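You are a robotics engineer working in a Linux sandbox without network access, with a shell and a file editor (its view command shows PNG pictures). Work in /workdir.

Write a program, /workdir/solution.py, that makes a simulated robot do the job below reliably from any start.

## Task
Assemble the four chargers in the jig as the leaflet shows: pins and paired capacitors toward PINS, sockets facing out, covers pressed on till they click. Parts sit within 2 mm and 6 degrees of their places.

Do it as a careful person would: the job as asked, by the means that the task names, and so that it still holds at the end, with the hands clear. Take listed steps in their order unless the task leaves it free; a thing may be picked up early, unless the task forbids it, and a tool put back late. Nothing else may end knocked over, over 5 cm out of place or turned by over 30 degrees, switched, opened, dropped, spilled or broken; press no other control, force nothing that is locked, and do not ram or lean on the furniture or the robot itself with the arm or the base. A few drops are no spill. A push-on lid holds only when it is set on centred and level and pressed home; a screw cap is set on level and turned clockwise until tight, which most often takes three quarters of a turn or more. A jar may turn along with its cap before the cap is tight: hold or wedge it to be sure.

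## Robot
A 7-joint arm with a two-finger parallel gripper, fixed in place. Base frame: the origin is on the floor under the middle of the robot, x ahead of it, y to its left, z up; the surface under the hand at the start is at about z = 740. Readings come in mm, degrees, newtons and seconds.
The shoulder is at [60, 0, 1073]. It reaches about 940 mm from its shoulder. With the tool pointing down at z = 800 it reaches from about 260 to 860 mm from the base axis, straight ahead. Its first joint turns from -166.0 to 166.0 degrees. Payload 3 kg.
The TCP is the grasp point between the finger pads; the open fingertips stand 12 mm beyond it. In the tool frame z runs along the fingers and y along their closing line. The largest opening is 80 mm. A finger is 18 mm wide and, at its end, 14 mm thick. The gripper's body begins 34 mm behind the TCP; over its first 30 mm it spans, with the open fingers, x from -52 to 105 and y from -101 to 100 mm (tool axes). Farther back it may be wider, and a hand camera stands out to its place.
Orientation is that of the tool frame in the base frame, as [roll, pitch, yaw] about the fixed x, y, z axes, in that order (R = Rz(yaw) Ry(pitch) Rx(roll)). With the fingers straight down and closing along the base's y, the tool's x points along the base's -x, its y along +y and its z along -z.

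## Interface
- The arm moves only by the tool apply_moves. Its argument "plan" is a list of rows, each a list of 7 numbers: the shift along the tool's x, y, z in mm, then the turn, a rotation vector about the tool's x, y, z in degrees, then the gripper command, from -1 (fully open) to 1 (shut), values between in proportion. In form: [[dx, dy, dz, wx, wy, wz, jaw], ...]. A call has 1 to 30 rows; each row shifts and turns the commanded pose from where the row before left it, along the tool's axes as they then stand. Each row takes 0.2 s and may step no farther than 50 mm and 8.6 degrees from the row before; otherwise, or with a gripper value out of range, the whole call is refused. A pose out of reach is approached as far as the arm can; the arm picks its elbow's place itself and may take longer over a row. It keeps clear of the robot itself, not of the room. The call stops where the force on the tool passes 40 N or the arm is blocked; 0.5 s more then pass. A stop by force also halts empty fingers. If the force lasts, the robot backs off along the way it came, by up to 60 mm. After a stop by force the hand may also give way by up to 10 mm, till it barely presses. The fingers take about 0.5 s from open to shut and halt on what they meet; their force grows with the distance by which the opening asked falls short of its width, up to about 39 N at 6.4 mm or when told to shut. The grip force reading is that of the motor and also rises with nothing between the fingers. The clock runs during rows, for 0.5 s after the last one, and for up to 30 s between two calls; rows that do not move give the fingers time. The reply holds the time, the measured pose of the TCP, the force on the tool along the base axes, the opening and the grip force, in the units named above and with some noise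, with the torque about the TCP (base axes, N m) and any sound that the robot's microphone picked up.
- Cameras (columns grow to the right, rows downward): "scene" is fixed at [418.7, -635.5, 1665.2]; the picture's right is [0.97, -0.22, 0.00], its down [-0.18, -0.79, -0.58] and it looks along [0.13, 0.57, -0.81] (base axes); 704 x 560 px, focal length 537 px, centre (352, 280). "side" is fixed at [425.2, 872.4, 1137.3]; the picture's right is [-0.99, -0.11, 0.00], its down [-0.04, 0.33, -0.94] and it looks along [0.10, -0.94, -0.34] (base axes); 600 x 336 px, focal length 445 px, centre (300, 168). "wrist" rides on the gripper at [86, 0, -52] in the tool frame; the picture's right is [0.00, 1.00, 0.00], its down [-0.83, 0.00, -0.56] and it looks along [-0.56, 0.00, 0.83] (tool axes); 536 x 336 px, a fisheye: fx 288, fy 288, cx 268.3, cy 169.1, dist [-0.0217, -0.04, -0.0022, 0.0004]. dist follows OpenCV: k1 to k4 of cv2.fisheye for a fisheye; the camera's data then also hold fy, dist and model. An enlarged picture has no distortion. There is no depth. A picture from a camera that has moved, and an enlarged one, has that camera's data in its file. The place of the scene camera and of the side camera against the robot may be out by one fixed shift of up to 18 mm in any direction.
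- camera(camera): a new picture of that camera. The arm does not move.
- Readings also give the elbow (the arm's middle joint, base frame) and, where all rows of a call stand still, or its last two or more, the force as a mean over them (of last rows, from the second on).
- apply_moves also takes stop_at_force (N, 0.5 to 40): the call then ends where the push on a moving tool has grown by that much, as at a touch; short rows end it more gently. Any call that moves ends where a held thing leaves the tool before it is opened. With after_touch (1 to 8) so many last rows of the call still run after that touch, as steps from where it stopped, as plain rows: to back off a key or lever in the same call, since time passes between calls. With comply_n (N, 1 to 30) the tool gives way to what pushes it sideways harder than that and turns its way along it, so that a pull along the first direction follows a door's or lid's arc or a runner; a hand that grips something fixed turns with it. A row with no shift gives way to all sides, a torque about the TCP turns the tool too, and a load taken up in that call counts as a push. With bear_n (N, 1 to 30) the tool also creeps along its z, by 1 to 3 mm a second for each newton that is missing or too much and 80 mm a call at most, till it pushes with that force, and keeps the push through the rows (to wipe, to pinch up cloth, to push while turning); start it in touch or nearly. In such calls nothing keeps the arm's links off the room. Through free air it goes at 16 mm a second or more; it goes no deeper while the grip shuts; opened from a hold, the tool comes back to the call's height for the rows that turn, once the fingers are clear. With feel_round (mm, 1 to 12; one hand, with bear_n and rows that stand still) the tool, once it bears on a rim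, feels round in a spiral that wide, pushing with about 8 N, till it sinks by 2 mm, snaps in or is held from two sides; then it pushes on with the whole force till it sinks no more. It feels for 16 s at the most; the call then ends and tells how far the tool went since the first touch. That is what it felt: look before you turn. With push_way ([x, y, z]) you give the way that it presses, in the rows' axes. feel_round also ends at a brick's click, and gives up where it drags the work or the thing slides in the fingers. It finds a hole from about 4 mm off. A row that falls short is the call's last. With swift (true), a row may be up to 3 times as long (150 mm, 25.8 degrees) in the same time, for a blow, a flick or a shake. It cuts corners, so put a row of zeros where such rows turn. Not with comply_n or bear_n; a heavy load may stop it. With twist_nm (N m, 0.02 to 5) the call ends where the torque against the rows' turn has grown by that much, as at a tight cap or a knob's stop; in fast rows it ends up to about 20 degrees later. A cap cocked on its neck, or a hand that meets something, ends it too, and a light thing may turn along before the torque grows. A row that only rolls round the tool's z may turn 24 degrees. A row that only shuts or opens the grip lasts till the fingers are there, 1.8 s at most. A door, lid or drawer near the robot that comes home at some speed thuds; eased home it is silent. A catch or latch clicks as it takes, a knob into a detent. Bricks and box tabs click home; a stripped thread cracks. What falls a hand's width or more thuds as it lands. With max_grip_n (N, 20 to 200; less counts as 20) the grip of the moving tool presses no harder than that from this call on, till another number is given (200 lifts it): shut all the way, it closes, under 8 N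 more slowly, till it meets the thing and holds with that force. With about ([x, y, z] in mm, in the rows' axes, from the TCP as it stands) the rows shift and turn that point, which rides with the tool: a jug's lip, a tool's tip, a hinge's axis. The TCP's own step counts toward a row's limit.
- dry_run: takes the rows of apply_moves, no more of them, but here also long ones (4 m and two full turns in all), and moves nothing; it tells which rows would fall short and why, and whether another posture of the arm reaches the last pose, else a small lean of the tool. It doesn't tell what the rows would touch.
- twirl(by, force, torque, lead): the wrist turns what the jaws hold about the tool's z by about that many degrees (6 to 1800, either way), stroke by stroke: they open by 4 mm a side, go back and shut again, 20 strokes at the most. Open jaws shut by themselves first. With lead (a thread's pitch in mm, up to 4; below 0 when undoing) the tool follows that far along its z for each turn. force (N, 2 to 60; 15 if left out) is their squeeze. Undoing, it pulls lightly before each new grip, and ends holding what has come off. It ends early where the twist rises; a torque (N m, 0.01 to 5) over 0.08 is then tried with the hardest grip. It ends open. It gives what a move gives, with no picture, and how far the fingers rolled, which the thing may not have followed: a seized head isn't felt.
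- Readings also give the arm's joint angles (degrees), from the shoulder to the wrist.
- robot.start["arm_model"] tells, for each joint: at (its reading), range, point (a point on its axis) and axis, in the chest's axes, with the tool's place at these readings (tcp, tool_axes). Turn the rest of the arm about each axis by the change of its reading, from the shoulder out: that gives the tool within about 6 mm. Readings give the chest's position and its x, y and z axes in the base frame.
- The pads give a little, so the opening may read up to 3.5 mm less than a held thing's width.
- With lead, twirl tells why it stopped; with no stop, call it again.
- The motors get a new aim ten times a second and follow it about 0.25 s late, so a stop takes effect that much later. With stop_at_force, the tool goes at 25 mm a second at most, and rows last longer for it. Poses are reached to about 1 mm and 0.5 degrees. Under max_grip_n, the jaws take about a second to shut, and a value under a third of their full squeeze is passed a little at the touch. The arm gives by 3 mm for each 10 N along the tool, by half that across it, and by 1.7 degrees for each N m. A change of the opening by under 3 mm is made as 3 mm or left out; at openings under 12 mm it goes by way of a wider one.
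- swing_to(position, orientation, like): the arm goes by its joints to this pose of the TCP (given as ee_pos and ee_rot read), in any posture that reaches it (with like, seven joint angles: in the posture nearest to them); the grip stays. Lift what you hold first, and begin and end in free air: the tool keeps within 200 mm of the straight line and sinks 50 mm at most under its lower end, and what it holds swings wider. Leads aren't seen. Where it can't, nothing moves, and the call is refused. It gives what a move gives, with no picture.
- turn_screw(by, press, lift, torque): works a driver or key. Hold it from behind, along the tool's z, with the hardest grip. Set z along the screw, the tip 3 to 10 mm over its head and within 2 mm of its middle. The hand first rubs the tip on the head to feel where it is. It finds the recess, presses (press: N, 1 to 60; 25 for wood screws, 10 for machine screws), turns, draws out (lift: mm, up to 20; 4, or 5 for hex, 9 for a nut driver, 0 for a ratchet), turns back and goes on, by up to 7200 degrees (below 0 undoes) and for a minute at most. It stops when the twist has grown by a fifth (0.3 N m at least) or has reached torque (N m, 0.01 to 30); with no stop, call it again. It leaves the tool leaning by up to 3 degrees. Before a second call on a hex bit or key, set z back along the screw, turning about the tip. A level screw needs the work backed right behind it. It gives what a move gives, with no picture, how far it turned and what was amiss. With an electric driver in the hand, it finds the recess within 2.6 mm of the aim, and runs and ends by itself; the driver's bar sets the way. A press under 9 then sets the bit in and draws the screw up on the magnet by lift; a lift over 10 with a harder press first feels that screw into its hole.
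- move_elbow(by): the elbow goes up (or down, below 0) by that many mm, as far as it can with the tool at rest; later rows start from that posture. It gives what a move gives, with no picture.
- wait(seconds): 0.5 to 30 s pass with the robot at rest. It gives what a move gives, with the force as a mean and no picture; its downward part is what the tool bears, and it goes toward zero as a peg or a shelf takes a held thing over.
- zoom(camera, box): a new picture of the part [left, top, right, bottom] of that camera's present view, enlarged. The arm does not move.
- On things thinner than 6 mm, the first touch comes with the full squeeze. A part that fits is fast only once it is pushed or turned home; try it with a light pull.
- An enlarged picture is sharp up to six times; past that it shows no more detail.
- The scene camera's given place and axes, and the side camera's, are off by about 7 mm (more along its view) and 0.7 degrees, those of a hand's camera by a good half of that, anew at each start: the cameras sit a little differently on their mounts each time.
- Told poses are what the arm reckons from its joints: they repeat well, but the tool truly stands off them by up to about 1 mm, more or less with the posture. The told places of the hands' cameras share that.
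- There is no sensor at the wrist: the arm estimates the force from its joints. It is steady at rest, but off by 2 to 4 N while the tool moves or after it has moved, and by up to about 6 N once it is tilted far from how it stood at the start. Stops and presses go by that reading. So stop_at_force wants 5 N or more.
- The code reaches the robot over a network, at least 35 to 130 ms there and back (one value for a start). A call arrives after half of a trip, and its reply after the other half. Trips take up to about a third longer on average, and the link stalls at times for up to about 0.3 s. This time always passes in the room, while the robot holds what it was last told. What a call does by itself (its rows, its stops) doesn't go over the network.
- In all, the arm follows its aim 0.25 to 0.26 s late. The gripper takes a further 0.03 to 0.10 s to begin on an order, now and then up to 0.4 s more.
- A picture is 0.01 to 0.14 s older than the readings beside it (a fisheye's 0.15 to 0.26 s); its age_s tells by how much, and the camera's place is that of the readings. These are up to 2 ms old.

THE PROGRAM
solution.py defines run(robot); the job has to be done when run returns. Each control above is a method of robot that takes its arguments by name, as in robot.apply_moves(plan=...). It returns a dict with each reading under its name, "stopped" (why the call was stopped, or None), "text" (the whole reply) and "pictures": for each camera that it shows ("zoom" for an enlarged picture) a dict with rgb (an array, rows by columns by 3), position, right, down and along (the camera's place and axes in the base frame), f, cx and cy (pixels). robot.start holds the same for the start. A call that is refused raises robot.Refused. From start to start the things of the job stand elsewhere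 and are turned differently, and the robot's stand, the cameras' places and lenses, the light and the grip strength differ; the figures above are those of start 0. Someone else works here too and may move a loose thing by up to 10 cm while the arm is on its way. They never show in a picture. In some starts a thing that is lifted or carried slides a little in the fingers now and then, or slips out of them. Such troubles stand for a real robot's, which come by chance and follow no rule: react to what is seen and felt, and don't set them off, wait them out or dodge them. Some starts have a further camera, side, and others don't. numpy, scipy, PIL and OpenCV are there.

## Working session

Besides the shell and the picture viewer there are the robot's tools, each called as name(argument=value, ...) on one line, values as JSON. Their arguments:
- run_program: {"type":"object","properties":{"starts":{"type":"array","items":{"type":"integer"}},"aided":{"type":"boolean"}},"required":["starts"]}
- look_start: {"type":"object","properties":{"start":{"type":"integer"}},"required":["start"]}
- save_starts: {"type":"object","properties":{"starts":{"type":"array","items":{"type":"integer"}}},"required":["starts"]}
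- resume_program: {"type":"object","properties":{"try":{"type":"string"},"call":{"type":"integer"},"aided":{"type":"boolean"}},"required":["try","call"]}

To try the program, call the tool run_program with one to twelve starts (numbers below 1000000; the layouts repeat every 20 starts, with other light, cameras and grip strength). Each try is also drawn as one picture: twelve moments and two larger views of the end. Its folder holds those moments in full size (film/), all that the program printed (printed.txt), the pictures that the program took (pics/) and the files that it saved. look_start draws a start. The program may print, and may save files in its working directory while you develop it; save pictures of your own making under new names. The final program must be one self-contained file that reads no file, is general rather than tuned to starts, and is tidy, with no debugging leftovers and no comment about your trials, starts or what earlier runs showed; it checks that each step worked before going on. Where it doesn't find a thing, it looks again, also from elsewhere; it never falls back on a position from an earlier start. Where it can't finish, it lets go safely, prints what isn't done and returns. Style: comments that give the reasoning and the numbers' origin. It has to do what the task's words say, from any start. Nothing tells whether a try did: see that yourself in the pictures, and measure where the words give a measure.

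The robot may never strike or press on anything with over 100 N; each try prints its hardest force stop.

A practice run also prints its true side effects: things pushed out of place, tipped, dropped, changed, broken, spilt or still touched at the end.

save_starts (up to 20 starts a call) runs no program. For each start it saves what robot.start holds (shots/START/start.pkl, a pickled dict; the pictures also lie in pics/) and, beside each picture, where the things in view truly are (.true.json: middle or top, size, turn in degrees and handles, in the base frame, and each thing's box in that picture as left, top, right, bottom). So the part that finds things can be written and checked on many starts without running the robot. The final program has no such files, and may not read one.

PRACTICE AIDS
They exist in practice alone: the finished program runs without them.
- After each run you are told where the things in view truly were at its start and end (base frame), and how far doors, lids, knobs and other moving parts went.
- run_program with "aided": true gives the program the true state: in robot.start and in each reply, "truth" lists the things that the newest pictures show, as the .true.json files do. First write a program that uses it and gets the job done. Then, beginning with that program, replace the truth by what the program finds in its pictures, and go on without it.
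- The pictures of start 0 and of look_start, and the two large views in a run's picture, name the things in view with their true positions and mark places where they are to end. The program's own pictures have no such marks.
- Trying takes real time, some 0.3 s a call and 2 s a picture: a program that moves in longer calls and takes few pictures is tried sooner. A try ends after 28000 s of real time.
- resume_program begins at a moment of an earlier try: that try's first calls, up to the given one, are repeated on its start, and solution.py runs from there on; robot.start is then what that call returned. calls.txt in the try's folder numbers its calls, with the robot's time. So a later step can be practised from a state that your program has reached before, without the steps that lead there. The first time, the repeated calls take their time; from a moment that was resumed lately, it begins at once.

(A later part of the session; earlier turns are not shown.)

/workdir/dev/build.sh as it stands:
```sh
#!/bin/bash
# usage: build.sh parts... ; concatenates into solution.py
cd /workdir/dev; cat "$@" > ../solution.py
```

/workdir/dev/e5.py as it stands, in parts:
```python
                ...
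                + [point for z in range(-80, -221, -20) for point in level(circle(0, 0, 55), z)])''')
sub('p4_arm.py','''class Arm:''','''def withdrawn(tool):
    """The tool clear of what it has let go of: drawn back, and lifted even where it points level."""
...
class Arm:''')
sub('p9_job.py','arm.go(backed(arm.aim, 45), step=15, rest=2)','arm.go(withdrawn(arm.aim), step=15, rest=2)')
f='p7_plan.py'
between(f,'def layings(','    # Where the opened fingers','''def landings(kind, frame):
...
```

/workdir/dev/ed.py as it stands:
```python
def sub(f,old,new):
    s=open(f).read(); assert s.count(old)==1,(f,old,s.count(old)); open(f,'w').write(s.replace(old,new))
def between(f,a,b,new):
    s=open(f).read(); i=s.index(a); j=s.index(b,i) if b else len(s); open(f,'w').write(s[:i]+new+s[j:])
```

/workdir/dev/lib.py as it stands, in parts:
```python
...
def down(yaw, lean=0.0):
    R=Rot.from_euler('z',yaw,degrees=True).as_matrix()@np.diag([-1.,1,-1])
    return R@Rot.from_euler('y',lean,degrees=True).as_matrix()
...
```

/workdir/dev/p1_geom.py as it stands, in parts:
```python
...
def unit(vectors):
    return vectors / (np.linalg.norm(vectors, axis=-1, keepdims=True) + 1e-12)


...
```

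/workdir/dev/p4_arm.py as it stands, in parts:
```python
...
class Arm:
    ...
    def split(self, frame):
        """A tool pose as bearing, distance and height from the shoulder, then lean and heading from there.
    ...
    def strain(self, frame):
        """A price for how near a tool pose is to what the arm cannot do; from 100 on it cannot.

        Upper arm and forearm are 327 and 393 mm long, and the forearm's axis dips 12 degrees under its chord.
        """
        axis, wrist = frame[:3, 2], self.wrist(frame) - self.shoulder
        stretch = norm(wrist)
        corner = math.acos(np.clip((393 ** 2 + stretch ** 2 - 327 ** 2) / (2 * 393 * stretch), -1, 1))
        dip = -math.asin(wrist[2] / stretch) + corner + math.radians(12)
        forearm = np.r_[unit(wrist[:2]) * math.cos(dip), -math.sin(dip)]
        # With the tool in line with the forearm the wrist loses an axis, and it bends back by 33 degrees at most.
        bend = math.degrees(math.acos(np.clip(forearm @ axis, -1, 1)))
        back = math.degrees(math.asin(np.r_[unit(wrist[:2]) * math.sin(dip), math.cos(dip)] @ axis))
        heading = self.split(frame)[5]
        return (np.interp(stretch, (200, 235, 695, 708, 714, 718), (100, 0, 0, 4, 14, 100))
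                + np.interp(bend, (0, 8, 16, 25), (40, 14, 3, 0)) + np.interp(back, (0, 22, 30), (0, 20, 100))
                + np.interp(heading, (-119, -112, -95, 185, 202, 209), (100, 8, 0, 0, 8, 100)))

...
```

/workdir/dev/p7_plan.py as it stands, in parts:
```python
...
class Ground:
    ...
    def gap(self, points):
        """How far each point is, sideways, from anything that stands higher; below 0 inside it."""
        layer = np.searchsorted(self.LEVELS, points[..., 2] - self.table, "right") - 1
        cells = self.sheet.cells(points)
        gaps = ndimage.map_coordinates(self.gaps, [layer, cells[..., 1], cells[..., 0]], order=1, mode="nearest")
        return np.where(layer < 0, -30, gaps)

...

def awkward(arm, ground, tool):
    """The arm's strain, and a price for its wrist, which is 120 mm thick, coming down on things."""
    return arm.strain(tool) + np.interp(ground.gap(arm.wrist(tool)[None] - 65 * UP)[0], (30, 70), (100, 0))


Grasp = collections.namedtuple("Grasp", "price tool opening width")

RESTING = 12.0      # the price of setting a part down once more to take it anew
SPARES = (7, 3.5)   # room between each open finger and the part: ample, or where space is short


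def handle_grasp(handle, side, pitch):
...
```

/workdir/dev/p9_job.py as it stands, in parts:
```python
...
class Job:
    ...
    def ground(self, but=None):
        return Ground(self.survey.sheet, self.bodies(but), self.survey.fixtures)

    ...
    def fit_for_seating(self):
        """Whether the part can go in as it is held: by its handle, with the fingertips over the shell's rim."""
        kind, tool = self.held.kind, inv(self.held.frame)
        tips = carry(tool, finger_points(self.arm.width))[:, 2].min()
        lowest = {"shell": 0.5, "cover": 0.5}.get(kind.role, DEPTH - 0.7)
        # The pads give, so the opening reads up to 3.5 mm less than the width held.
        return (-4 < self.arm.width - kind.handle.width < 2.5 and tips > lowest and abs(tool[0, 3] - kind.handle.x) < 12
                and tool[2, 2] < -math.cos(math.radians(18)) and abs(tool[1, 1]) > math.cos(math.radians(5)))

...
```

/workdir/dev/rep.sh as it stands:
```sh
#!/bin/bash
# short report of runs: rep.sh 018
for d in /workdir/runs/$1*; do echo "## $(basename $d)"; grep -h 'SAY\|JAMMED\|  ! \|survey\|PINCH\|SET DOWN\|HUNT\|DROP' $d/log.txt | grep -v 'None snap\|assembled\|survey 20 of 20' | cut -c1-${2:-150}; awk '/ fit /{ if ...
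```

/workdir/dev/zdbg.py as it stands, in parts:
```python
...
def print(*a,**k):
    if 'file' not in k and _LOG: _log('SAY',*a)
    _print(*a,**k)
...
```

```bash
cd /workdir/dev; ./rep.sh 027 130
```

```text
## 027_start121
[57 74] SAY TURNING OVER white shell
[59 98]  PINCH [652. 370. 747.] price 39 at [ 8. -0. 16.] line -8 pitch -18 roll 0 w 49
[64 107]  SET DOWN [590. 364. 754.] up [ 0. -0. -1.] pitch 88 roll 0 tcp z 800 0s
[67 115]   ! stopped in row 8: the force on the tool changed by   45.8 [618. 342. 800.]
[81 150] HUNT 1 white shell 5 views ('off', array([ 0., -1., -3.]), 'up', array([ 0., -0., -1.]), '0.79') 17s
[81 150] SAY TURNED
[83 181]  PINCH [591. 363. 748.] price 37 at [-3. -0. -1.] line -0 pitch -24 roll 0 w 46
[88 187]  SET DOWN [590. 364. 740.] up [-0.  0.  1.] pitch 80 roll 0 tcp z 793 0s
[104 220] HUNT 2 white shell 5 views ('off', array([-1.,  1., -3.]), 'up', array([-0., -0.,  1.]), '0.87') 20s
[149 299] SAY TURNING OVER black shell
[152 312]  PINCH [692. 153. 747.] price 39 at [11.  0. 19.] line 0 pitch -18 roll 0 w 46
[157 321]  SET DOWN [590. 364. 754.] up [ 0. -0. -1.] pitch 88 roll 0 tcp z 800 0s
[174 362] HUNT 3 black shell 5 views ('off', array([-1.,  0., -3.]), 'up', array([-0., -0., -1.]), '0.67') 21s
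[174 362] SAY TURNED
[176 396]  PINCH [589. 364. 747.] price 37 at [ 3. -0. -3.] line 0 pitch -24 roll 0 w 46
[181 402]  SET DOWN [590. 364. 740.] up [0. 0. 1.] pitch 76 roll 0 tcp z 795 0s
[197 437] HUNT 4 black shell 5 views ('off', array([-1.,  1., -3.]), 'up', array([-0., -0.,  1.]), '0.81') 20s
[242 520] SAY TURNING OVER board
[244 540]  PINCH [690. 276. 750.] price 37 at [25. -8. 23.] line -38 pitch -6 roll 0 w 22
[249 549]  SET DOWN [670. 236. 758.] up [ 0. -0. -1.] pitch 88 roll 0 tcp z 806 0s
[266 588] HUNT 5 board 5 views ('off', array([13.,  9., -2.]), 'up', array([ 0.01,  0.  , -1.  ]), '0.84') 13s
[266 588] SAY TURNED
[267 622]  PINCH [684. 245. 749.] price 38 at [-13.   0.  -3.] line -7 pitch -24 roll 0 w 41
[272 628]  SET DOWN [670. 236. 740.] up [-0.  0.  1.] pitch 80 roll 0 tcp z 792 0s
[289 668] HUNT 6 board 5 views ('off', array([-2., -3., -0.]), 'up', array([-0., -0.,  1.]), '0.74') 18s
[334 753] SAY TURNING OVER board
[336 772] SAY Setback: the board is not where it was.
[346 797] HUNT 7 board 4 views ('off', array([-16.,  68.,  -1.]), 'up', array([ 0., -0.,  1.]), '0.78') 46s
[391 891] SAY TURNING OVER flat pin block
[393 904]  PINCH [784. -44. 750.] price 46 at [-0. 11. 27.] line 90 pitch -24 roll 0 w 13
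[398 915]  SET DOWN [679. 100. 761.] up [-0.  1.  0.] pitch 60 roll 0 tcp z 775 0s
[401 922]   ! stopped in row 8: the force on the tool changed by   11.7 [675. 123. 775.]
[414 952] HUNT 8 flat pin block 5 views ('off', array([-1., -0., 10.]), 'up', array([ 0.01,  1.  , -0.  ]), '0.77') 19s
[415 977]  PINCH [669. 108. 760.] price 21 at [-0. 20. -1.] line 90 pitch -24 roll 0 w 13
[420 983]  SET DOWN [678. 109. 759.] up [-0.  0. -1.] pitch 56 roll 0 tcp z 766 0s
[437 1020] HUNT 9 flat pin block 5 views ('off', array([ 0., -0., -1.]), 'up', array([-0., -0.,  1.]), '0.81') 17s
[439 1054]  PINCH [670. 107. 749.] price 45 at [ -0. -14.  26.] line -90 pitch -24 roll 0 w 13
[444 1060]  SET DOWN [676. 166. 761.] up [-0. -1.  0.] pitch 64 roll 0 tcp z 775 0s
[447 1066]   ! stopped in row 8: the force on the tool changed by   12.0 [680. 142. 776.]
[460 1094] HUNT 10 flat pin block 5 views ('off', array([-1., -1., 10.]), 'up', array([ 0.,  1., -0.]), '0.78') 15s
[460 1094] SAY TURNED
[462 1122]  PINCH [669. 155. 761.] price 22 at [ 1. 21. 19.] line 90 pitch -24 roll 0 w 14
[467 1128]  SET DOWN [678. 173. 740.] up [0. 0. 1.] pitch 56 roll 0 tcp z 766 0s
[470 1133]   ! stopped in row 8: the force on the tool changed by   12.0 [683. 156. 765.]
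[520 1217] SAY TURNING OVER round pin block
[522 1234]  PINCH [ 741. -178.  750.] price 39 at [-9. -0. 25.] line 0 pitch -24 roll 0 w 34
[527 1244]  SET DOWN [ 553. -442.  760.] up [-0.3 -0.  -1. ] pitch 76 roll 0 tcp z 788 0s
[530 1252]   ! stopped in row 8: the force on the tool changed by   32.9 [ 543. -452.  790.]
[542 1280] HUNT 11 round pin block 4 views ('off', array([ 1., -0., -4.]), 'up', array([-0.27, -0.  , -0.96]), '0.74') 10s
[542 1280] SAY TURNED
[544 1304]  PINCH [ 542. -452.  747.] price 31 at [-3.  0.  3.] line -7 pitch -18 roll 0 w 41
[549 1310]  SET DOWN [ 534. -452.  741.] up [-0.  0.  1.] pitch 72 roll 0 tcp z 784 0s
[552 1316]   ! stopped in row 8: the force on the tool changed by   39.3 [ 549. -428.  785.]
[565 1344] HUNT 12 round pin block 5 views ('off', array([-4., -1., -1.]), 'up', array([-0.01,  0.  ,  1.  ]), '0.77') 12s
[589 1399]  PINCH [827. 150. 750.] price 20 at [18.  4. 15.] line 67 pitch -12 roll 0 w 56
[594 1410]  SET DOWN [720. 144. 741.] up [-0. -0.  1.] pitch -12 roll 0 tcp z 756 0s
[597 1414]   ! stopped in row 8: the force on the tool changed by   55.2 [702. 136. 755.]
[622 1454] SAY TURNING OVER white socket block
[624 1464]  PINCH [ 708. -304.  750.] price 43 at [  0. -14.  24.] line -90 pitch -24 roll 0 w 13
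[629 1473]  SET DOWN [ 516. -423.  761.] up [ 0. -1.  0.] pitch 64 roll 0 tcp z 775 0s
[632 1480]   ! stopped in row 8: the force on the tool changed by   11.7 [ 538. -415.  777.]
[646 1513] HUNT 13 white socket block 5 views ('off', array([23.,  9., -0.]), 'up', array([-0.01, -0.  , -1.  ]), '0.89') 10s
[646 1513] SAY TURNED
[647 1533]  PINCH [ 548. -411.  750.] price 44 at [-0. 14. -5.] line -90 pitch -24 roll 0 w 13
[652 1539]  SET DOWN [ 534. -417.  761.] up [-0.  1. -0.] pitch 64 roll 0 tcp z 775 0s
[655 1544]   ! stopped in row 8: the force on the tool changed by   12.0 [ 538. -416.  775.]
[669 1576] HUNT 14 white socket block 5 views ('off', array([-1., -1., 10.]), 'up', array([-0.,  1.,  0.]), '0.81') 9s
[670 1592]  PINCH [ 524. -420.  761.] price 20 at [-0. 20. 12.] line -90 pitch -24 roll 0 w 14
[675 1598]  SET DOWN [ 493. -452.  740.] up [-0.  0.  1.] pitch 52 roll 0 tcp z 761 0s
[678 1604]   ! stopped in row 8: the force on the tool changed by   12.2 [ 508. -448.  762.]
[690 1628]  SET DOWN [638. 108. 740.] up [-0. -0.  1.] pitch 0 roll 0 tcp z 763 1s
[693 1634]   ! stopped in row 8: the force on the tool changed by   33.1 [639. 108. 764.]
[705 1652]  SET DOWN [638. 108. 740.] up [-0.  0.  1.] pitch 0 roll 0 tcp z 763 1s
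[708 1658]   ! stopped in row 8: the force on the tool changed by   33.1 [638. 107. 764.]
[756 1722] SAY TURNING OVER black socket block
[759 1734]  PINCH [734.  59. 750.] price 43 at [-0.  2. 21.] line 90 pitch -24 roll 0 w 13
[764 1742]  SET DOWN [704.  83. 761.] up [0. 1. 0.] pitch 56 roll 0 tcp z 766 0s
[781 1781] HUNT 15 black socket block 5 views ('off', array([-5., 27., -0.]), 'up', array([ 0., -0., -1.]), '0.83') 9s
[781 1781] SAY TURNED
[783 1804]  PINCH [697. 118. 750.] price 43 at [ 0. 14. -5.] line -90 pitch -24 roll 0 w 13
[788 1810]  SET DOWN [688. 163. 761.] up [ 0.  1. -0.] pitch 64 roll 0 tcp z 775 0s
[791 1816]   ! stopped in row 8: the force on the tool changed by   12.0 [688. 159. 775.]
[802 1840] HUNT 16 black socket block 4 views ('off', array([-1.,  0., 10.]), 'up', array([ 0.,  1., -0.]), '0.86') 6s
[804 1858]  PINCH [685. 172. 761.] price 20 at [ 0. 20. 12.] line 90 pitch -24 roll 0 w 14
[809 1864]  SET DOWN [686. 172. 740.] up [0. 0. 1.] pitch 52 roll 0 tcp z 762 0s
[812 1870]   ! stopped in row 8: the force on the tool changed by   12.0 [690. 156. 762.]
[862 1952] SAY TURNING OVER white cover
[865 1970]  PINCH [ 578. -332.  747.] price 40 at [-4. -0. 17.] line 0 pitch -24 roll 0 w 46
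[870 1979]  SET DOWN [ 573. -388.  754.] up [-0. -0. -1.] pitch 80 roll 0 tcp z 793 0s
[873 1986]   ! stopped in row 8: the force on the tool changed by   45.5 [ 545. -411.  796.]
[887 2017] HUNT 17 white cover 5 views ('off', array([-2.,  1., -3.]), 'up', array([ 0.  ,  0.01, -1.  ]), '0.83') 21s
[887 2017] SAY TURNED
[888 2046]  PINCH [ 571. -387.  748.] price 37 at [-5.  0. -2.] line 0 pitch -24 roll 0 w 46
[893 2052]  SET DOWN [ 573. -388.  740.] up [-0. -0.  1.] pitch 80 roll 0 tcp z 794 0s
[896 2058]   ! stopped in row 8: the arm was blocked (forearm on    45.3 [ 552. -412.  801.]
[910 2090] HUNT 18 white cover 5 views ('off', array([ 4., -2., -3.]), 'up', array([ 0.  , -0.01,  1.  ]), '0.90') 21s
[955 2181] SAY TURNING OVER black cover
[957 2189]  PINCH [ 796. -286.  748.] price 37 at [-7. -0. 15.] line -0 pitch -18 roll 0 w 46
[962 2198]  SET DOWN [ 589. -388.  754.] up [-0.  0. -1.] pitch 84 roll 0 tcp z 798 0s
[965 2205]   ! stopped in row 4: the arm was blocked (forearm on    45.5 [ 565. -414.  824.]
[976 2233] HUNT 19 black cover 4 views ('off', array([ 6., -2., -3.]), 'up', array([ 0.  ,  0.01, -1.  ]), '0.81') 17s
[976 2233] SAY TURNED
[977 2260]  PINCH [ 596. -390.  748.] price 37 at [-5.  0. -2.] line 0 pitch -24 roll 0 w 46
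[982 2266]  SET DOWN [ 589. -388.  740.] up [-0. -0.  1.] pitch 80 roll 0 tcp z 795 0s
[985 2272]   ! stopped in row 7: the arm was blocked (forearm on    45.3 [ 566. -411.  809.]
[996 2298] HUNT 20 black cover 4 views ('off', array([ 2., -2., -3.]), 'up', array([ 0.  , -0.01,  1.  ]), '0.82') 19s
[336 772]    fit 48 inspect 0.06 | -5.1 2.9 0.2 -0.0 -0.0 0.3
   done: 4
```

```bash
cd /workdir/runs/027_start121; awk -F'[][ ]' '$2>=678 && $2<=725' log.txt | cut -c1-150; grep -n 'blocked' log.txt calls.txt printed.txt | cut -c1-200; awk -F'[][ ]' '$2>=962 && $2<=967' log.txt | cut -c1-200; ls film pics | head -40
```

```text
[678 1604]   ! stopped in row 8: the force on the tool changed by   12.2 [ 508. -448.  762.]
[678 1606]     mv set_down z 762.4 err [0. 0. 0.] 0.0 F [2.1, 3.4, -0.3] 12.2
[682 1615]    fit 105 inspect 0.83 | -1.4 -1.4 0.4 -0.0 0.0 5.9
[682 1615]  grip [ 491. -451.  750.] price 6 at [ 0.  0. 24.] line 0 pitch 0 roll -0 w 34
[684 1618]    steered [0.05 0.27 0.5 ] [-0.18  0.13 -0.12]
[687 1622]   picked w 33.1
[690 1628]    fit 106 line_up_hold 0.79 | -0.5 -0.1 0.9 -0.4 1.0 0.6
[690 1628]    fit 107 align_jig 0.86 | -0.6 -0.1 0.3 0.0 0.0 -0.0
[690 1628]    fit 108 line_up 0.77 | 0.1 0.1 0.1 -0.0 -0.0 0.1
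[690 1628]  SET DOWN [638. 108. 740.] up [-0. -0.  1.] pitch 0 roll 0 tcp z 763 1s
[693 1634]   ! stopped in row 8: the force on the tool changed by   33.1 [639. 108. 764.]
[693 1636]     mv set_down z 763.8 err [0. 0. 0.] 0.0 F [-2.4, 1.1, 2.1] 33.1
[697 1642]    fit 109 inspect 0.86 | 0.9 0.2 0.4 -0.0 0.0 -0.7
[697 1642]  grip [639. 108. 750.] price 1 at [ 0.  0. 24.] line 0 pitch 0 roll -0 w 34
[699 1644]    steered [-0.67  0.31  0.14] [ 0.21  0.29 -0.34]
[702 1648]   picked w 33.1
[705 1652]    fit 110 line_up_hold 0.80 | -0.6 0.3 0.8 0.0 1.0 0.0
[705 1652]    fit 111 align_jig 0.85 | -0.6 -0.2 0.5 0.0 0.0 -0.0
[705 1652]    fit 112 line_up 0.78 | 0.0 -0.0 0.0 -0.0 -0.0 -0.0
[705 1652]  SET DOWN [638. 108. 740.] up [-0.  0.  1.] pitch 0 roll 0 tcp z 763 1s
[708 1658]   ! stopped in row 8: the force on the tool changed by   33.1 [638. 107. 764.]
[708 1660]     mv set_down z 763.7 err [0. 0. 0.] 0.0 F [-2.7, 1.4, 2.1] 33.1
[712 1666]    fit 113 inspect 0.86 | 0.4 -0.1 0.4 -0.0 0.0 -0.3
[712 1666]  grip [638. 108. 750.] price 0 at [ 0.  0. 24.] line 0 pitch 0 roll -0 w 34
[714 1668]    steered [-0.45  0.    0.  ] [-0.29  0.21  0.05]
[717 1672]   picked w 33.1
[720 1676]    fit 114 line_up_hold 0.81 | -0.4 0.2 0.5 -0.1 0.9 0.1
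[720 1676]    fit 115 align_jig 0.86 | -0.5 0.0 0.4 0.0 0.0 -0.0
[720 1676]    fit 116 line_up 0.78 | -0.0 0.0 0.0 -0.0 -0.0 0.0
[722 1678]    fit 117 line_up_hold 0.81 | -0.0 0.0 0.0 -0.0 0.0 -0.0
[722 1678]    fit 118 align_jig 0.81 | -0.5 -0.2 0.5 0.0 -0.0 -0.0
[722 1678]    fit 119 line_up 0.79 | -0.0 0.0 -0.1 -0.0 -0.0 0.0
log.txt:465:[896 2058]   ! stopped in row 8: the arm was blocked (forearm on    45.3 [ 552. -412.  801.]
log.txt:509:[965 2205]   ! stopped in row 4: the arm was blocked (forearm on    45.5 [ 565. -414.  824.]
log.txt:519:[985 2272]   ! stopped in row 7: the arm was blocked (forearm on    45.3 [ 566. -411.  809.]
[962 2198]   picked w 45.5
[962 2198]  SET DOWN [ 589. -388.  754.] up [-0.  0. -1.] pitch 84 roll 0 tcp z 798 0s
[965 2205]   ! stopped in row 4: the arm was blocked (forearm on    45.5 [ 565. -414.  824.]
[965 2206]     mv set_down z 823.9 err [0. 0. 0.] 0.0 F [5.4, 4.1, -3.1] 45.5
film:
00_0s.png
01_42s.png
02_121s.png
03_198s.png
04_349s.png
05_512s.png
06_833s.png
07_1180s.png
08_1452s.png
09_1701s.png
10_2116s.png
11_2388s.png

pics:
000_scene.json
000_scene.png
000_side.json
000_side.png
000_wrist.json
000_wrist.png
002_zoom.json
002_zoom.png
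005_zoom.json
005_zoom.png
008_zoom.json
008_zoom.png
010_zoom.json
010_zoom.png
013_zoom.json
013_zoom.png
015_zoom.json
015_zoom.png
018_zoom.json
018_zoom.png
026_zoom.json
026_zoom.png
027_zoom.json
027_zoom.png
029_zoom.json
```

```bash
cd /workdir/dev; grep -c 'SET DOWN' ../runs/025*/log.txt; grep -c PINCH ../runs/025*/log.txt; sed -n '963,967p' ../runs/027_start121/calls.txt; cat > ../solution.py <<'EOF'
def run(robot):
    print(robot.start['text'][:1200])
    print({k:v for k,v in robot.start.items() if k not in('text','pictures','arm_model')})
    robot.camera(camera='scene'); robot.camera(camera='side')
EOF
sed -i 's/\[:50\]/[:90]/' zdbg.py
```

```text
../runs/025_start101/log.txt:3
../runs/025_start102/log.txt:2
../runs/025_start103/log.txt:2
../runs/025_start106/log.txt:2
../runs/025_start107/log.txt:3
../runs/025_start108/log.txt:3
../runs/025_start101/log.txt:3
../runs/025_start102/log.txt:2
../runs/025_start103/log.txt:2
../runs/025_start106/log.txt:2
../runs/025_start107/log.txt:3
../runs/025_start108/log.txt:5
963 2199.3 s apply_moves
964 2204.7 s apply_moves
965 2206.0 s apply_moves
966 2207.3 s apply_moves
967 2209.1 s apply_moves
```

resume_program(try="027_start121", call=965)

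```text
start 121: the program ran to its end; ended at 2206 s after 2 calls; force stops 0; side effects: ch cover2 is still touched; ch plug2 is still touched; picture: runs/028_start121/film.png
truly, at the start (base frame, mm): white lower shell middle [425.0, 17.0, 747.0], turned -54.0 degrees; charger board middle [475.0, 288.0, 749.0], turned -55.0 degrees; flat pin block middle [785.0, -44.0, 749.0], turned 86.0 degrees; white socket block middle [728.0, -67.0, 749.0], turned 15.0 degrees; white lower shell middle [653.0, 370.0, 747.0], turned 134.0 degrees; charger board middle [608.0, -462.0, 749.0], turned -86.0 degrees; flat pin block middle [479.0, -357.0, 749.0], turned -19.0 degrees; white socket block middle [710.0, -303.0, 749.0], turned 59.0 degrees; black lower shell middle [557.0, 170.0, 747.0], turned -175.0 degrees; charger board middle [691.0, 276.0, 749.0], turned -92.0 degrees; round pin block middle [828.0, 151.0, 749.0], turned 53.0 degrees; black socket block middle [770.0, 260.0, 749.0], turned -110.0 degrees; black lower shell middle [692.0, 153.0, 747.0], turned -94.0 degrees; charger board middle [466.0, -431.0, 749.0], turned 102.0 degrees; round pin block middle [743.0, -176.0, 749.0], turned -30.0 degrees; black socket block middle [733.0, 58.0, 749.0], turned -8.0 degrees
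truly, at the end (base frame, mm): white lower shell middle [600.0, -84.0, 757.0], turned -90.0 degrees; charger board middle [601.0, -229.0, 761.0], turned -90.0 degrees; flat pin block middle [654.0, -13.0, 762.0], turned -90.0 degrees; white socket block middle [555.0, -84.0, 762.0], turned 90.0 degrees; white lower shell middle [600.0, -12.0, 757.0], turned -90.0 degrees; charger board middle [601.0, -156.0, 761.0], turned -90.0 degrees; white socket block middle [555.0, -13.0, 762.0], turned 90.0 degrees; black lower shell middle [600.0, -228.0, 757.0], turned 90.0 degrees; black socket block middle [555.0, -229.0, 762.0], turned 90.0 degrees; black lower shell middle [600.0, -156.0, 757.0], turned 90.0 degrees; round pin block middle [665.0, -155.0, 762.0], turned -90.0 degrees; black socket block middle [555.0, -156.0, 762.0], turned 90.0 degrees; white cover middle [600.0, -12.0, 768.0], turned -90.0 degrees; white cover middle [600.0, -84.0, 768.0], turned -90.0 degrees; black cover middle [557.0, -420.0, 817.0], turned 130.0 degrees; black cover middle [720.0, -452.0, 747.0], turned 125.0 degrees
time: 2206.0
ee_pos: [565.0, -413.5, 823.8]
ee_rot: [-174.2, -83.5, -145.6]
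force: [5.4, 4.1, -3.1]
wrist_torque: [0.17, 0.4, 0.17]
width: 45.5
finger_force: 29.8
joint angles: [11.6, 86.3, -57.3, 67.8, -12.1, 86.1, -61.3]
elbow: [386.0, -4.1, 1049.0]
joints allow a turn about the tool's z of: [190.0, -160.0]
the forearm leant on something, up to 41 N
chest position: [-0.2, 0.1, 1073.0]
chest axes: [[1.0, 0.0, 0.0002], [0.0, 1.0, -0.0001], [-0.0002, 0.0001, 1.0]]
hardest press of base, trunk or arm so far: 44 N
stops so far: 2
stopped in row 4: the arm was blocked (forearm on something outside); the commanded pose is now the measured one
{'stopped': 'stopped in row 4: the arm was blocked (forearm on something outside); the commanded pose is now the measured one', 'time': 2206.0, 'ee_pos': [565.0, -413.5, 823.8], 'ee_rot': [-174.2, -83.5, -145.6], 'force': [5.4, 4.1, -3.1], 'wrist_torque': [0.17, 0.4, 0.17], 'width': 45.5, 'finger_force': 29.8, 'joint angles': [11.6, 86.3, -57.3, 67.8, -12.1, 86.1, -61.3], 'elbow': [386.0, -4.1, 1049.0], "joints allow a turn about the tool's z of": [190.0, -160.0], 'the forearm leant on something, up to 41 N': '', 'chest position': [-0.2, 0.1, 1073.0], 'chest axes': [[1.0, 0.0, 0.0002], [0.0, 1.0, -0.0001], [-0.0002, 0.0001, 1.0]], 'hardest press of base, trunk or arm so far': '44 N', 'stops so far': 2, 'stopped in row 4': 'the arm was blocked (forearm on something outside); the commanded pose is now the measured one'}
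```

```bash
cd /workdir/runs/028_start121; ls pics film; python3 - <<'EOF'
import cv2,glob,numpy as np
a=[cv2.imread(f) for f in sorted(glob.glob('pics/*.png'))[-2:]]
a=[cv2.resize(i,(int(i.shape[1]*640/i.shape[0]),640)) for i in a]
cv2.imwrite('/workdir/pics/a.png',np.hstack(a))
EOF
```

```text
film:
00_0s.png
01_42s.png
02_121s.png
03_198s.png
04_311s.png
05_512s.png
06_728s.png
07_1180s.png
08_1379s.png
09_1615s.png
10_1999s.png
11_2206s.png

pics:
1026_scene.json
1026_scene.png
1027_side.json
1027_side.png
```

View /workdir/pics/a.png

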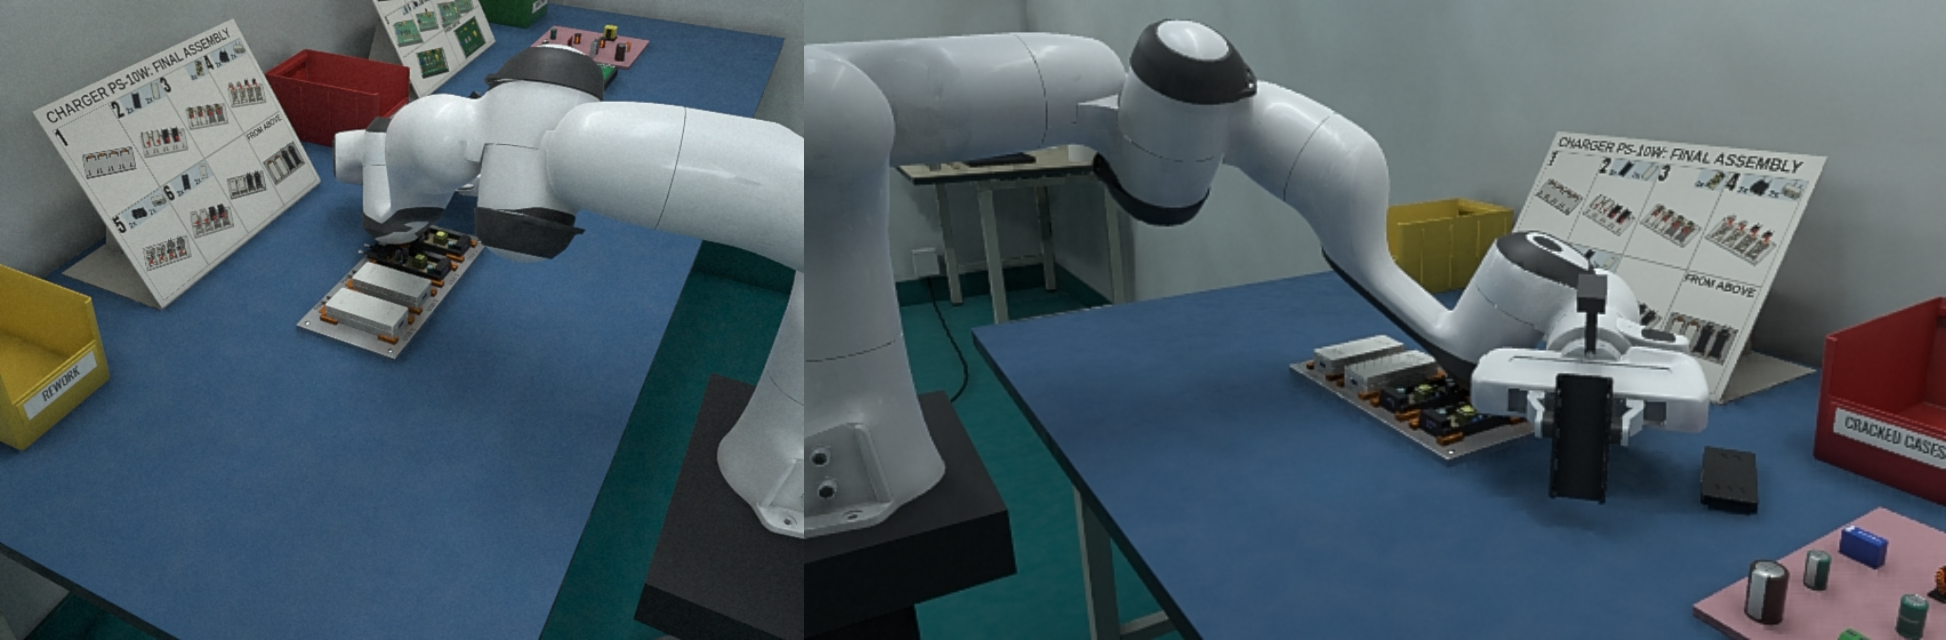

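```bash
cd /workdir/dev; python3 tp.py > tp_before.txt 2>&1; cat > e7.py <<'EOF'
from ed import *
between('p7_plan.py','def awkward(','Grasp = ','''def awkward(arm, ground, tool):
    """The arm's strain, and a price for its wrist coming down on things.

    The wrist is 120 mm thick, and on its left the forearm's end stands out by another 75 mm.
    """
    wrist = arm.wrist(tool)
    left = unit(np.cross(wrist - arm.shoulder, tool[:3, 2]))
    return arm.strain(tool) + np.interp(ground.gap(np.array([wrist, wrist + 75 * left]) - 65 * UP).min(), (30, 70), (100, 0))


''')
sub('p4_arm.py','''        heading = self.split(frame)[5]
''','''        # A tool that leans far to the side swings the elbow out and down.
        sideways, _, heading = self.split(frame)[3:]
''')
sub('p4_arm.py','''                + np.interp(heading,''','''                + np.interp(abs(sideways), (30, 60, 80), (0, 15, 100))
                + np.interp(heading,''')
sub('p9_job.py','.get(kind.role, DEPTH - 0.7)','.get(kind.role, DEPTH - 1.2)')
EOF
python3 e7.py; python3 tp.py > tp_after.txt 2>&1; paste -d'\n' tp_before.txt tp_after.txt | awk 'NR%2{a=$0;next}{b=$0; sub(/ [0-9]+s$/,"",a); sub(/ [0-9]+s$/,"",b); if(a!=b) print "- " a "\n+ " b; else print "= " a}' | cut -c1-140
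```

```text
= t0 board [ 751. -443.] price 21 at [-6. -4. 22.] line 60 pitch -18 roll 0 w 66/75 strain 0 crowd 0
= t0 white socket block [839. 178.] price 19 at [ 2. -1. 21.] line 90 pitch 0 roll -12 w 14/30 strain 0 crowd 0
= t0 black socket block [ 807. -157.] price 12 at [-0. -1. 20.] line -90 pitch 0 roll 0 w 13/29 strain 0 crowd 0
= t0 black cover [ 812. -260.] price 17 at [-1.  1. 19.] line -0 pitch -6 roll -6 w 46/62 strain 0 crowd 0
= 24 white shell [402.  39.] price 9 at [ 2.  0. 17.] line 0 pitch 12 roll -0 w 46/60 strain 8 crowd 0
= 24 board [ 745. -543.] price 30 at [33.  4. 24.] line 45 pitch 24 roll 0 w 9/25 strain 3 crowd 0
= 24 black socket block [849. 135.] price 35 at [ 3. 20. 20.] line 75 pitch -12 roll -6 w 15/31 strain 3 crowd 5
= 25 round pin block [808. -56.] price 15 at [ 9. -1. 22.] line -90 pitch -12 roll 0 w 31/47 strain 0 crowd 0
= 25 round pin block [864. 267.] price 45 at [ 19. -17.  16.] line -75 pitch 48 roll 0 w 50/66 strain 19 crowd 0
= 28 round pin block [869. 170.] price 49 at [19. -2. 20.] line -67 pitch -18 roll -6 w 57/73 strain 10 crowd 9
= 28 black socket block [ 824. -324.] price 16 at [  0. -10.  24.] line -90 pitch -24 roll 0 w 13/29 strain 0 crowd 0
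= 28 white cover [ 403. -125.] price 9 at [-2. -0. 19.] line 0 pitch 12 roll -0 w 46/60 strain 7 crowd 0
= 41 round pin block [827. 148.] price 20 at [18.  4. 15.] line 67 pitch -12 roll 0 w 56/72 strain 0 crowd 0
= 41 black socket block [769. 257.] price 15 at [ 1.  0. 13.] line 22 pitch -6 roll 0 w 38/54 strain 0 crowd 0
= 43 flat pin block [ 844. -252.] price 27 at [10. -0. 25.] line 0 pitch -18 roll 0 w 34/50 strain 0 crowd 8
= 46 board [ 823. -256.] price 17 at [-2.  3. 23.] line 82 pitch -12 roll 0 w 69/80 strain 0 crowd 0
= 46 round pin block [742. 394.] price 18 at [18. 15. 15.] line 83 pitch 0 roll 0 w 50/66 strain 0 crowd 0
= 47 board [855. 211.] price 20 at [-33.  15.  21.] line -75 pitch -6 roll 0 w 9/25 strain 0 crowd 0
= 47 black socket block [537. 719.] price 23 at [ 3.  2. 17.] line 30 pitch 30 roll 0 w 36/52 strain 4 crowd 0
= 47 black cover [807. 393.] price 16 at [-4.  0. 18.] line 0 pitch -24 roll 0 w 46/62 strain 0 crowd 0
= 49 board [ 725. -444.] price 11 at [-9. -3. 25.] line 0 pitch -8 roll -0 w 18/32 strain 10 crowd 0
= 49 black socket block [886. 172.] price 41 at [  3. -14.  26.] line -83 pitch -24 roll 18 w 15/31 strain 1 crowd 7
= 50 black socket block [887. 247.] price 44 at [ -5. -11.  25.] line 90 pitch 0 roll -26 w 14/30 strain 4 crowd 0
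= 52 flat pin block [ 848. -343.] price 48 at [ 7. -4. 17.] line -30 pitch 48 roll 0 w 36/52 strain 22 crowd 0
= 52 round pin block [ 800. -148.] price 9 at [ 0. -0. 24.] line 0 pitch 0 roll 0 w 34/48 strain 0 crowd 9
```

```bash
cd /workdir/dev; ./build.sh p[1-9]_*.py zdbg.py zdrop.py
```

```text
(no output)
```

run_program(starts=[111,113,115,116])

```text
start 111: the program ran to its end; ended at 2556 s after 1169 calls; force stops 0; side effects: none; picture: runs/029_start111/film.png
truly, at the start (base frame, mm): white lower shell middle [596.0, -336.0, 747.0], turned -121.0 degrees; charger board middle [701.0, -117.0, 749.0], turned 9.0 degrees; flat pin block middle [585.0, -517.0, 749.0], turned -87.0 degrees; white socket block middle [517.0, -216.0, 749.0], turned 148.0 degrees; white lower shell middle [607.0, -78.0, 747.0], turned -36.0 degrees; charger board middle [51.0, -617.0, 749.0], turned -132.0 degrees; flat pin block middle [344.0, -376.0, 749.0], turned 136.0 degrees; white socket block middle [394.0, -632.0, 749.0], turned 71.0 degrees; black lower shell middle [708.0, -450.0, 747.0], turned -48.0 degrees; charger board middle [783.0, -251.0, 749.0], turned -39.0 degrees; round pin block middle [491.0, -655.0, 749.0], turned 128.0 degrees; black socket block middle [308.0, -413.0, 749.0], turned -22.0 degrees; black lower shell middle [695.0, -310.0, 747.0], turned -125.0 degrees; charger board middle [234.0, -754.0, 749.0], turned 0.0 degrees; round pin block middle [562.0, -606.0, 749.0], turned -103.0 degrees; black socket block middle [384.0, -264.0, 749.0], turned -158.0 degrees
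truly, at the end (base frame, mm): white lower shell middle [436.0, -413.0, 757.0], turned -135.0 degrees; charger board middle [436.0, -412.0, 761.0], turned -135.0 degrees; flat pin block middle [525.0, -400.0, 762.0], turned -135.0 degrees; white socket block middle [403.0, -380.0, 762.0], turned 45.0 degrees; white lower shell middle [487.0, -362.0, 757.0], turned -135.0 degrees; charger board middle [488.0, -362.0, 761.0], turned -135.0 degrees; flat pin block middle [474.0, -450.0, 762.0], turned -135.0 degrees; white socket block middle [455.0, -330.0, 762.0], turned 45.0 degrees; black lower shell middle [334.0, -514.0, 757.0], turned -135.0 degrees; charger board middle [334.0, -514.0, 761.0], turned -135.0 degrees; round pin block middle [379.0, -559.0, 762.0], turned -135.0 degrees; black socket block middle [301.0, -482.0, 762.0], turned 45.0 degrees; black lower shell middle [385.0, -465.0, 757.0], turned -135.0 degrees; charger board middle [384.0, -464.0, 761.0], turned -135.0 degrees; round pin block middle [430.0, -510.0, 762.0], turned -135.0 degrees; black socket block middle [352.0, -432.0, 762.0], turned 45.0 degrees
Setback: the arm was stopped: DROP forced.
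Setback: the black shell is not where it was.
Setback: the arm was stopped: DROP forced.
Setback: the arm was stopped: DROP forced.
Setback: the arm was stopped: DROP forced.
Setback: the arm was stopped: DROP forced.
Setback: the arm was stopped: DROP forced.
Setback: the arm was stopped: DROP forced.
Setback: the arm was stopped: DROP forced.
Setback: the arm was stopped: DROP forced.
Setback: the arm was stopped: DROP forced.
Setback: the arm was stopped: out of reach.
Setback: the arm was stopped: DROP forced.
Setback: the arm was stopped: DROP forced.
Setback: the arm was stopped: DROP forced.
Nest 1: assembled.
Nest 2: assembled.
Nest 3: assembled.
Nest 4: assembled.

start 113: the program ran to its end; ended at 3539 s after 1561 calls; force stops 0; side effects: none; picture: runs/029_start113/film.png
truly, at the start (base frame, mm): white lower shell middle [555.0, 156.0, 747.0], turned -89.0 degrees; charger board middle [433.0, 119.0, 749.0], turned -53.0 degrees; flat pin block middle [459.0, -36.0, 749.0], turned -13.0 degrees; white socket block middle [755.0, 8.0, 749.0], turned -99.0 degrees; white lower shell middle [480.0, 416.0, 747.0], turned -77.0 degrees; charger board middle [437.0, -444.0, 749.0], turned -101.0 degrees; flat pin block middle [781.0, -237.0, 749.0], turned -114.0 degrees; white socket block middle [629.0, -297.0, 749.0], turned -171.0 degrees; black lower shell middle [773.0, 120.0, 747.0], turned -68.0 degrees; charger board middle [754.0, 308.0, 749.0], turned -83.0 degrees; round pin block middle [729.0, -73.0, 749.0], turned -24.0 degrees; black socket block middle [741.0, 231.0, 749.0], turned -88.0 degrees; black lower shell middle [630.0, 286.0, 747.0], turned -72.0 degrees; charger board middle [683.0, -445.0, 749.0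], turned 139.0 degrees; round pin block middle [815.0, -105.0, 749.0], turned -54.0 degrees; black socket block middle [706.0, -4.0, 749.0], turned -164.0 degrees
truly, at the end (base frame, mm): white lower shell middle [600.0, -33.0, 757.0], turned -90.0 degrees; charger board middle [601.0, -178.0, 761.0], turned -90.0 degrees; flat pin block middle [654.0, -33.0, 762.0], turned -90.0 degrees; white socket block middle [554.0, -33.0, 762.0], turned 90.0 degrees; white lower shell middle [600.0, 39.0, 757.0], turned 90.0 degrees; charger board middle [600.0, -33.0, 761.0], turned -90.0 degrees; flat pin block middle [654.0, 39.0, 762.0], turned -90.0 degrees; white socket block middle [555.0, 39.0, 762.0], turned 90.0 degrees; black lower shell middle [601.0, -106.0, 757.0], turned -90.0 degrees; charger board middle [601.0, -106.0, 761.0], turned -90.0 degrees; round pin block middle [665.0, -105.0, 762.0], turned -90.0 degrees; black socket block middle [555.0, -106.0, 762.0], turned 90.0 degrees; black lower shell middle [601.0, -178.0, 757.0], turned -90.0 degrees; charger board middle [600.0, 38.0, 761.0], turned -90.0 degrees; round pin block middle [665.0, -178.0, 762.0], turned -90.0 degrees; black socket block middle [555.0, -178.0, 762.0], turned 90.0 degrees
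Setback: the arm was stopped: DROP forced.
Setback: the arm was stopped: DROP forced.
Setback: the fingers missed the white shell.
Setback: the arm was stopped: stopped in row 6: the held thing left the tool; the commanded pose is now the measured one.
Setback: the arm was stopped: DROP forced.
Setback: the arm was stopped: DROP forced.
Setback: the arm was stopped: DROP forced.
Setback: the arm was stopped: out of reach.
Setback: the arm was stopped: out of reach.
Setback: the arm was stopped: DROP forced.
Setback: the arm was stopped: out of reach.
Setback: the arm was stopped: DROP forced.
Setback: the arm was stopped: DROP forced.
Setback: the arm was stopped: stopped in row 8: the held thing left the tool; the commanded pose is now the measured one.
Setback: the arm was stopped: DROP forced.
Setback: the arm was stopped: DROP forced.
Setback: the black socket block is not where it was.
Setback: the arm was stopped: DROP forced.
Setback: the arm was stopped: DROP forced.
Setback: the black cover is not where it was.
Setback: the arm was stopped: DROP forced.
Setback: the arm was stopped: DROP forced.
Nest 1: assembled.
Nest 2: assembled.
Nest 3: assembled.
Nest 4: assembled.

start 115: the program ran to its end; ended at 2166 s after 1029 calls; force stops 0; side effects: none; picture: runs/029_start115/film.png
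truly, at the start (base frame, mm): white lower shell middle [494.0, 28.0, 747.0], turned 106.0 degrees; charger board middle [676.0, 246.0, 749.0], turned 63.0 degrees; flat pin block middle [474.0, -87.0, 749.0], turned 158.0 degrees; white socket block middle [837.0, -250.0, 749.0], turned 94.0 degrees; white lower shell middle [502.0, 166.0, 747.0], turned 118.0 degrees; charger board middle [505.0, -545.0, 749.0], turned -79.0 degrees; flat pin block middle [789.0, -225.0, 749.0], turned -103.0 degrees; white socket block middle [596.0, -420.0, 749.0], turned -35.0 degrees; black lower shell middle [730.0, -34.0, 747.0], turned 19.0 degrees; charger board middle [749.0, 106.0, 749.0], turned -4.0 degrees; round pin block middle [803.0, -156.0, 749.0], turned 172.0 degrees; black socket block middle [620.0, -368.0, 749.0], turned 34.0 degrees; black lower shell middle [642.0, 101.0, 747.0], turned -67.0 degrees; charger board middle [711.0, -563.0, 749.0], turned -84.0 degrees; round pin block middle [720.0, -187.0, 749.0], turned 107.0 degrees; black socket block middle [820.0, 120.0, 749.0], turned 19.0 degrees
truly, at the end (base frame, mm): white lower shell middle [600.0, -134.0, 757.0], turned 90.0 degrees; charger board middle [600.0, -133.0, 761.0], turned -90.0 degrees; flat pin block middle [654.0, -133.0, 762.0], turned -90.0 degrees; white socket block middle [555.0, -133.0, 762.0], turned 90.0 degrees; white lower shell middle [600.0, -62.0, 757.0], turned 90.0 degrees; charger board middle [601.0, -207.0, 761.0], turned -90.0 degrees; flat pin block middle [654.0, -63.0, 762.0], turned -90.0 degrees; white socket block middle [555.0, -63.0, 762.0], turned 90.0 degrees; black lower shell middle [600.0, -278.0, 757.0], turned -90.0 degrees; charger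 board middle [601.0, -62.0, 761.0], turned -90.0 degrees; round pin block middle [664.0, -279.0, 762.0], turned -90.0 degrees; black socket block middle [555.0, -206.0, 762.0], turned 90.0 degrees; black lower shell middle [600.0, -206.0, 757.0], turned -90.0 degrees; charger board middle [600.0, -278.0, 761.0], turned -90.0 degrees; round pin block middle [665.0, -206.0, 762.0], turned -90.0 degrees; black socket block middle [554.0, -279.0, 762.0], turned 90.0 degrees
Setback: the arm was stopped: DROP forced.
Setback: the arm was stopped: DROP forced.
Setback: the arm was stopped: DROP forced.
Setback: the arm was stopped: DROP forced.
Setback: the arm was stopped: DROP forced.
Setback: the arm was stopped: DROP forced.
Setback: the arm was stopped: DROP forced.
Setback: the arm was stopped: DROP forced.
Setback: the arm was stopped: DROP forced.
Setback: the arm was stopped: DROP forced.
Setback: the arm was stopped: DROP forced.
Setback: the white socket block is not where it was.
Setback: the arm was stopped: DROP forced.
Setback: the arm was stopped: DROP forced.
Setback: the arm was stopped: DROP forced.
Nest 1: assembled.
Nest 2: assembled.
Nest 3: assembled.
Nest 4: assembled.

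start 116: the program crashed; ended at 2292 s after 1036 calls; force stops 0; side effects: none; picture: runs/029_start116/film.png
truly, at the start (base frame, mm): white lower shell middle [609.0, 241.0, 747.0], turned -158.0 degrees; charger board middle [403.0, 358.0, 749.0], turned 84.0 degrees; flat pin block middle [444.0, -61.0, 749.0], turned 66.0 degrees; white socket block middle [784.0, -102.0, 749.0], turned 101.0 degrees; white lower shell middle [417.0, 187.0, 747.0], turned -130.0 degrees; charger board middle [618.0, -402.0, 749.0], turned -66.0 degrees; flat pin block middle [823.0, -237.0, 749.0], turned -42.0 degrees; white socket block middle [497.0, -67.0, 749.0], turned -76.0 degrees; black lower shell middle [824.0, 241.0, 747.0], turned -170.0 degrees; charger board middle [621.0, 429.0, 749.0], turned 174.0 degrees; round pin block middle [787.0, 75.0, 749.0], turned -97.0 degrees; black socket block middle [385.0, 3.0, 749.0], turned -64.0 degrees; black lower shell middle [723.0, 281.0, 747.0], turned -88.0 degrees; charger board middle [745.0, -384.0, 749.0], turned 70.0 degrees; round pin block middle [736.0, 209.0, 749.0], turned 36.0 degrees; black socket block middle [698.0, -74.0, 749.0], turned 78.0 degrees
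truly, at the end (base frame, mm): white lower shell middle [600.0, 88.0, 757.0], turned 90.0 degrees; charger board middle [600.0, -56.0, 761.0], turned -90.0 degrees; flat pin block middle [654.0, 88.0, 762.0], turned -90.0 degrees; white socket block middle [784.0, -102.0, 749.0], turned 101.0 degrees; white lower shell middle [600.0, 16.0, 757.0], turned 90.0 degrees; charger board middle [600.0, 88.0, 761.0], turned -90.0 degrees; flat pin block middle [654.0, -239.0, 749.0], turned -70.0 degrees; white socket block middle [497.0, -67.0, 749.0], turned -76.0 degrees; black lower shell middle [600.0, -127.0, 757.0], turned 90.0 degrees; charger board middle [599.0, 16.0, 761.0], turned -90.0 degrees; round pin block middle [787.0, 75.0, 749.0], turned -97.0 degrees; black socket block middle [385.0, 3.0, 749.0], turned -64.0 degrees; black lower shell middle [600.0, -56.0, 757.0], turned 90.0 degrees; charger board middle [600.0, -127.0, 761.0], turned -90.0 degrees; round pin block middle [736.0, 209.0, 749.0], turned 36.0 degrees; black socket block middle [698.0, -74.0, 749.0], turned 78.0 degrees
Setback: the arm was stopped: DROP forced.
Setback: the arm was stopped: stopped in row 7: the held thing left the tool; the commanded pose is now the measured one.
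Setback: the arm was stopped: DROP forced.
Setback: the arm was stopped: DROP forced.
Setback: the arm was stopped: DROP forced.
Setback: the arm was stopped: DROP forced.
Setback: the arm was stopped: DROP forced.
Setback: the arm was stopped: DROP forced.
Setback: the arm was stopped: DROP forced.
Setback: the arm was stopped: DROP forced.
Setback: no good grip on the flat pin block was found.
Setback: no good grip on the flat pin block was found.
Setback: the arm was stopped: stopped in row 5: the held thing left the tool; the commanded pose is now the measured one.
Setback: no good grip on the flat pin block was found.
Setback: no good grip on the flat pin block was found.
Nest 1: not done, it lacks white socket block, white cover.
Nest 2: not done, it lacks flat pin block, white socket block, white cover.
Nest 3: not done, it lacks round pin block, black socket block, black cover.
Nest 4: not done, it lacks round pin block, black socket block, black cover.
Traceback (most recent call last):
  File "solution.py", line 2083, in run
    def run(robot): _run(_Dropper(robot))
                    ~~~~^^^^^^^^^^^^^^^^^
  File "solution.py", line 1968, in run
    job.work()
    ~~~~~~~~^^
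  File "solution.py", line 1945, in work
    self.add(*step)
    ~~~~~~~~^^^^^^^
  File "solution.py", line 2002, in g
    if before: before(self,*a,**k)
               ~~~~~~^^^^^^^^^^^^^
  File "solution.py", line 2032, in _add
    if _GO[k,n]>ABORT: _log('SAY ABORT'); raise SystemError('dev abort')
                                          ^^^^^^^^^^^^^^^^^^^^^^^^^^^^^^
SystemError: dev abort
```

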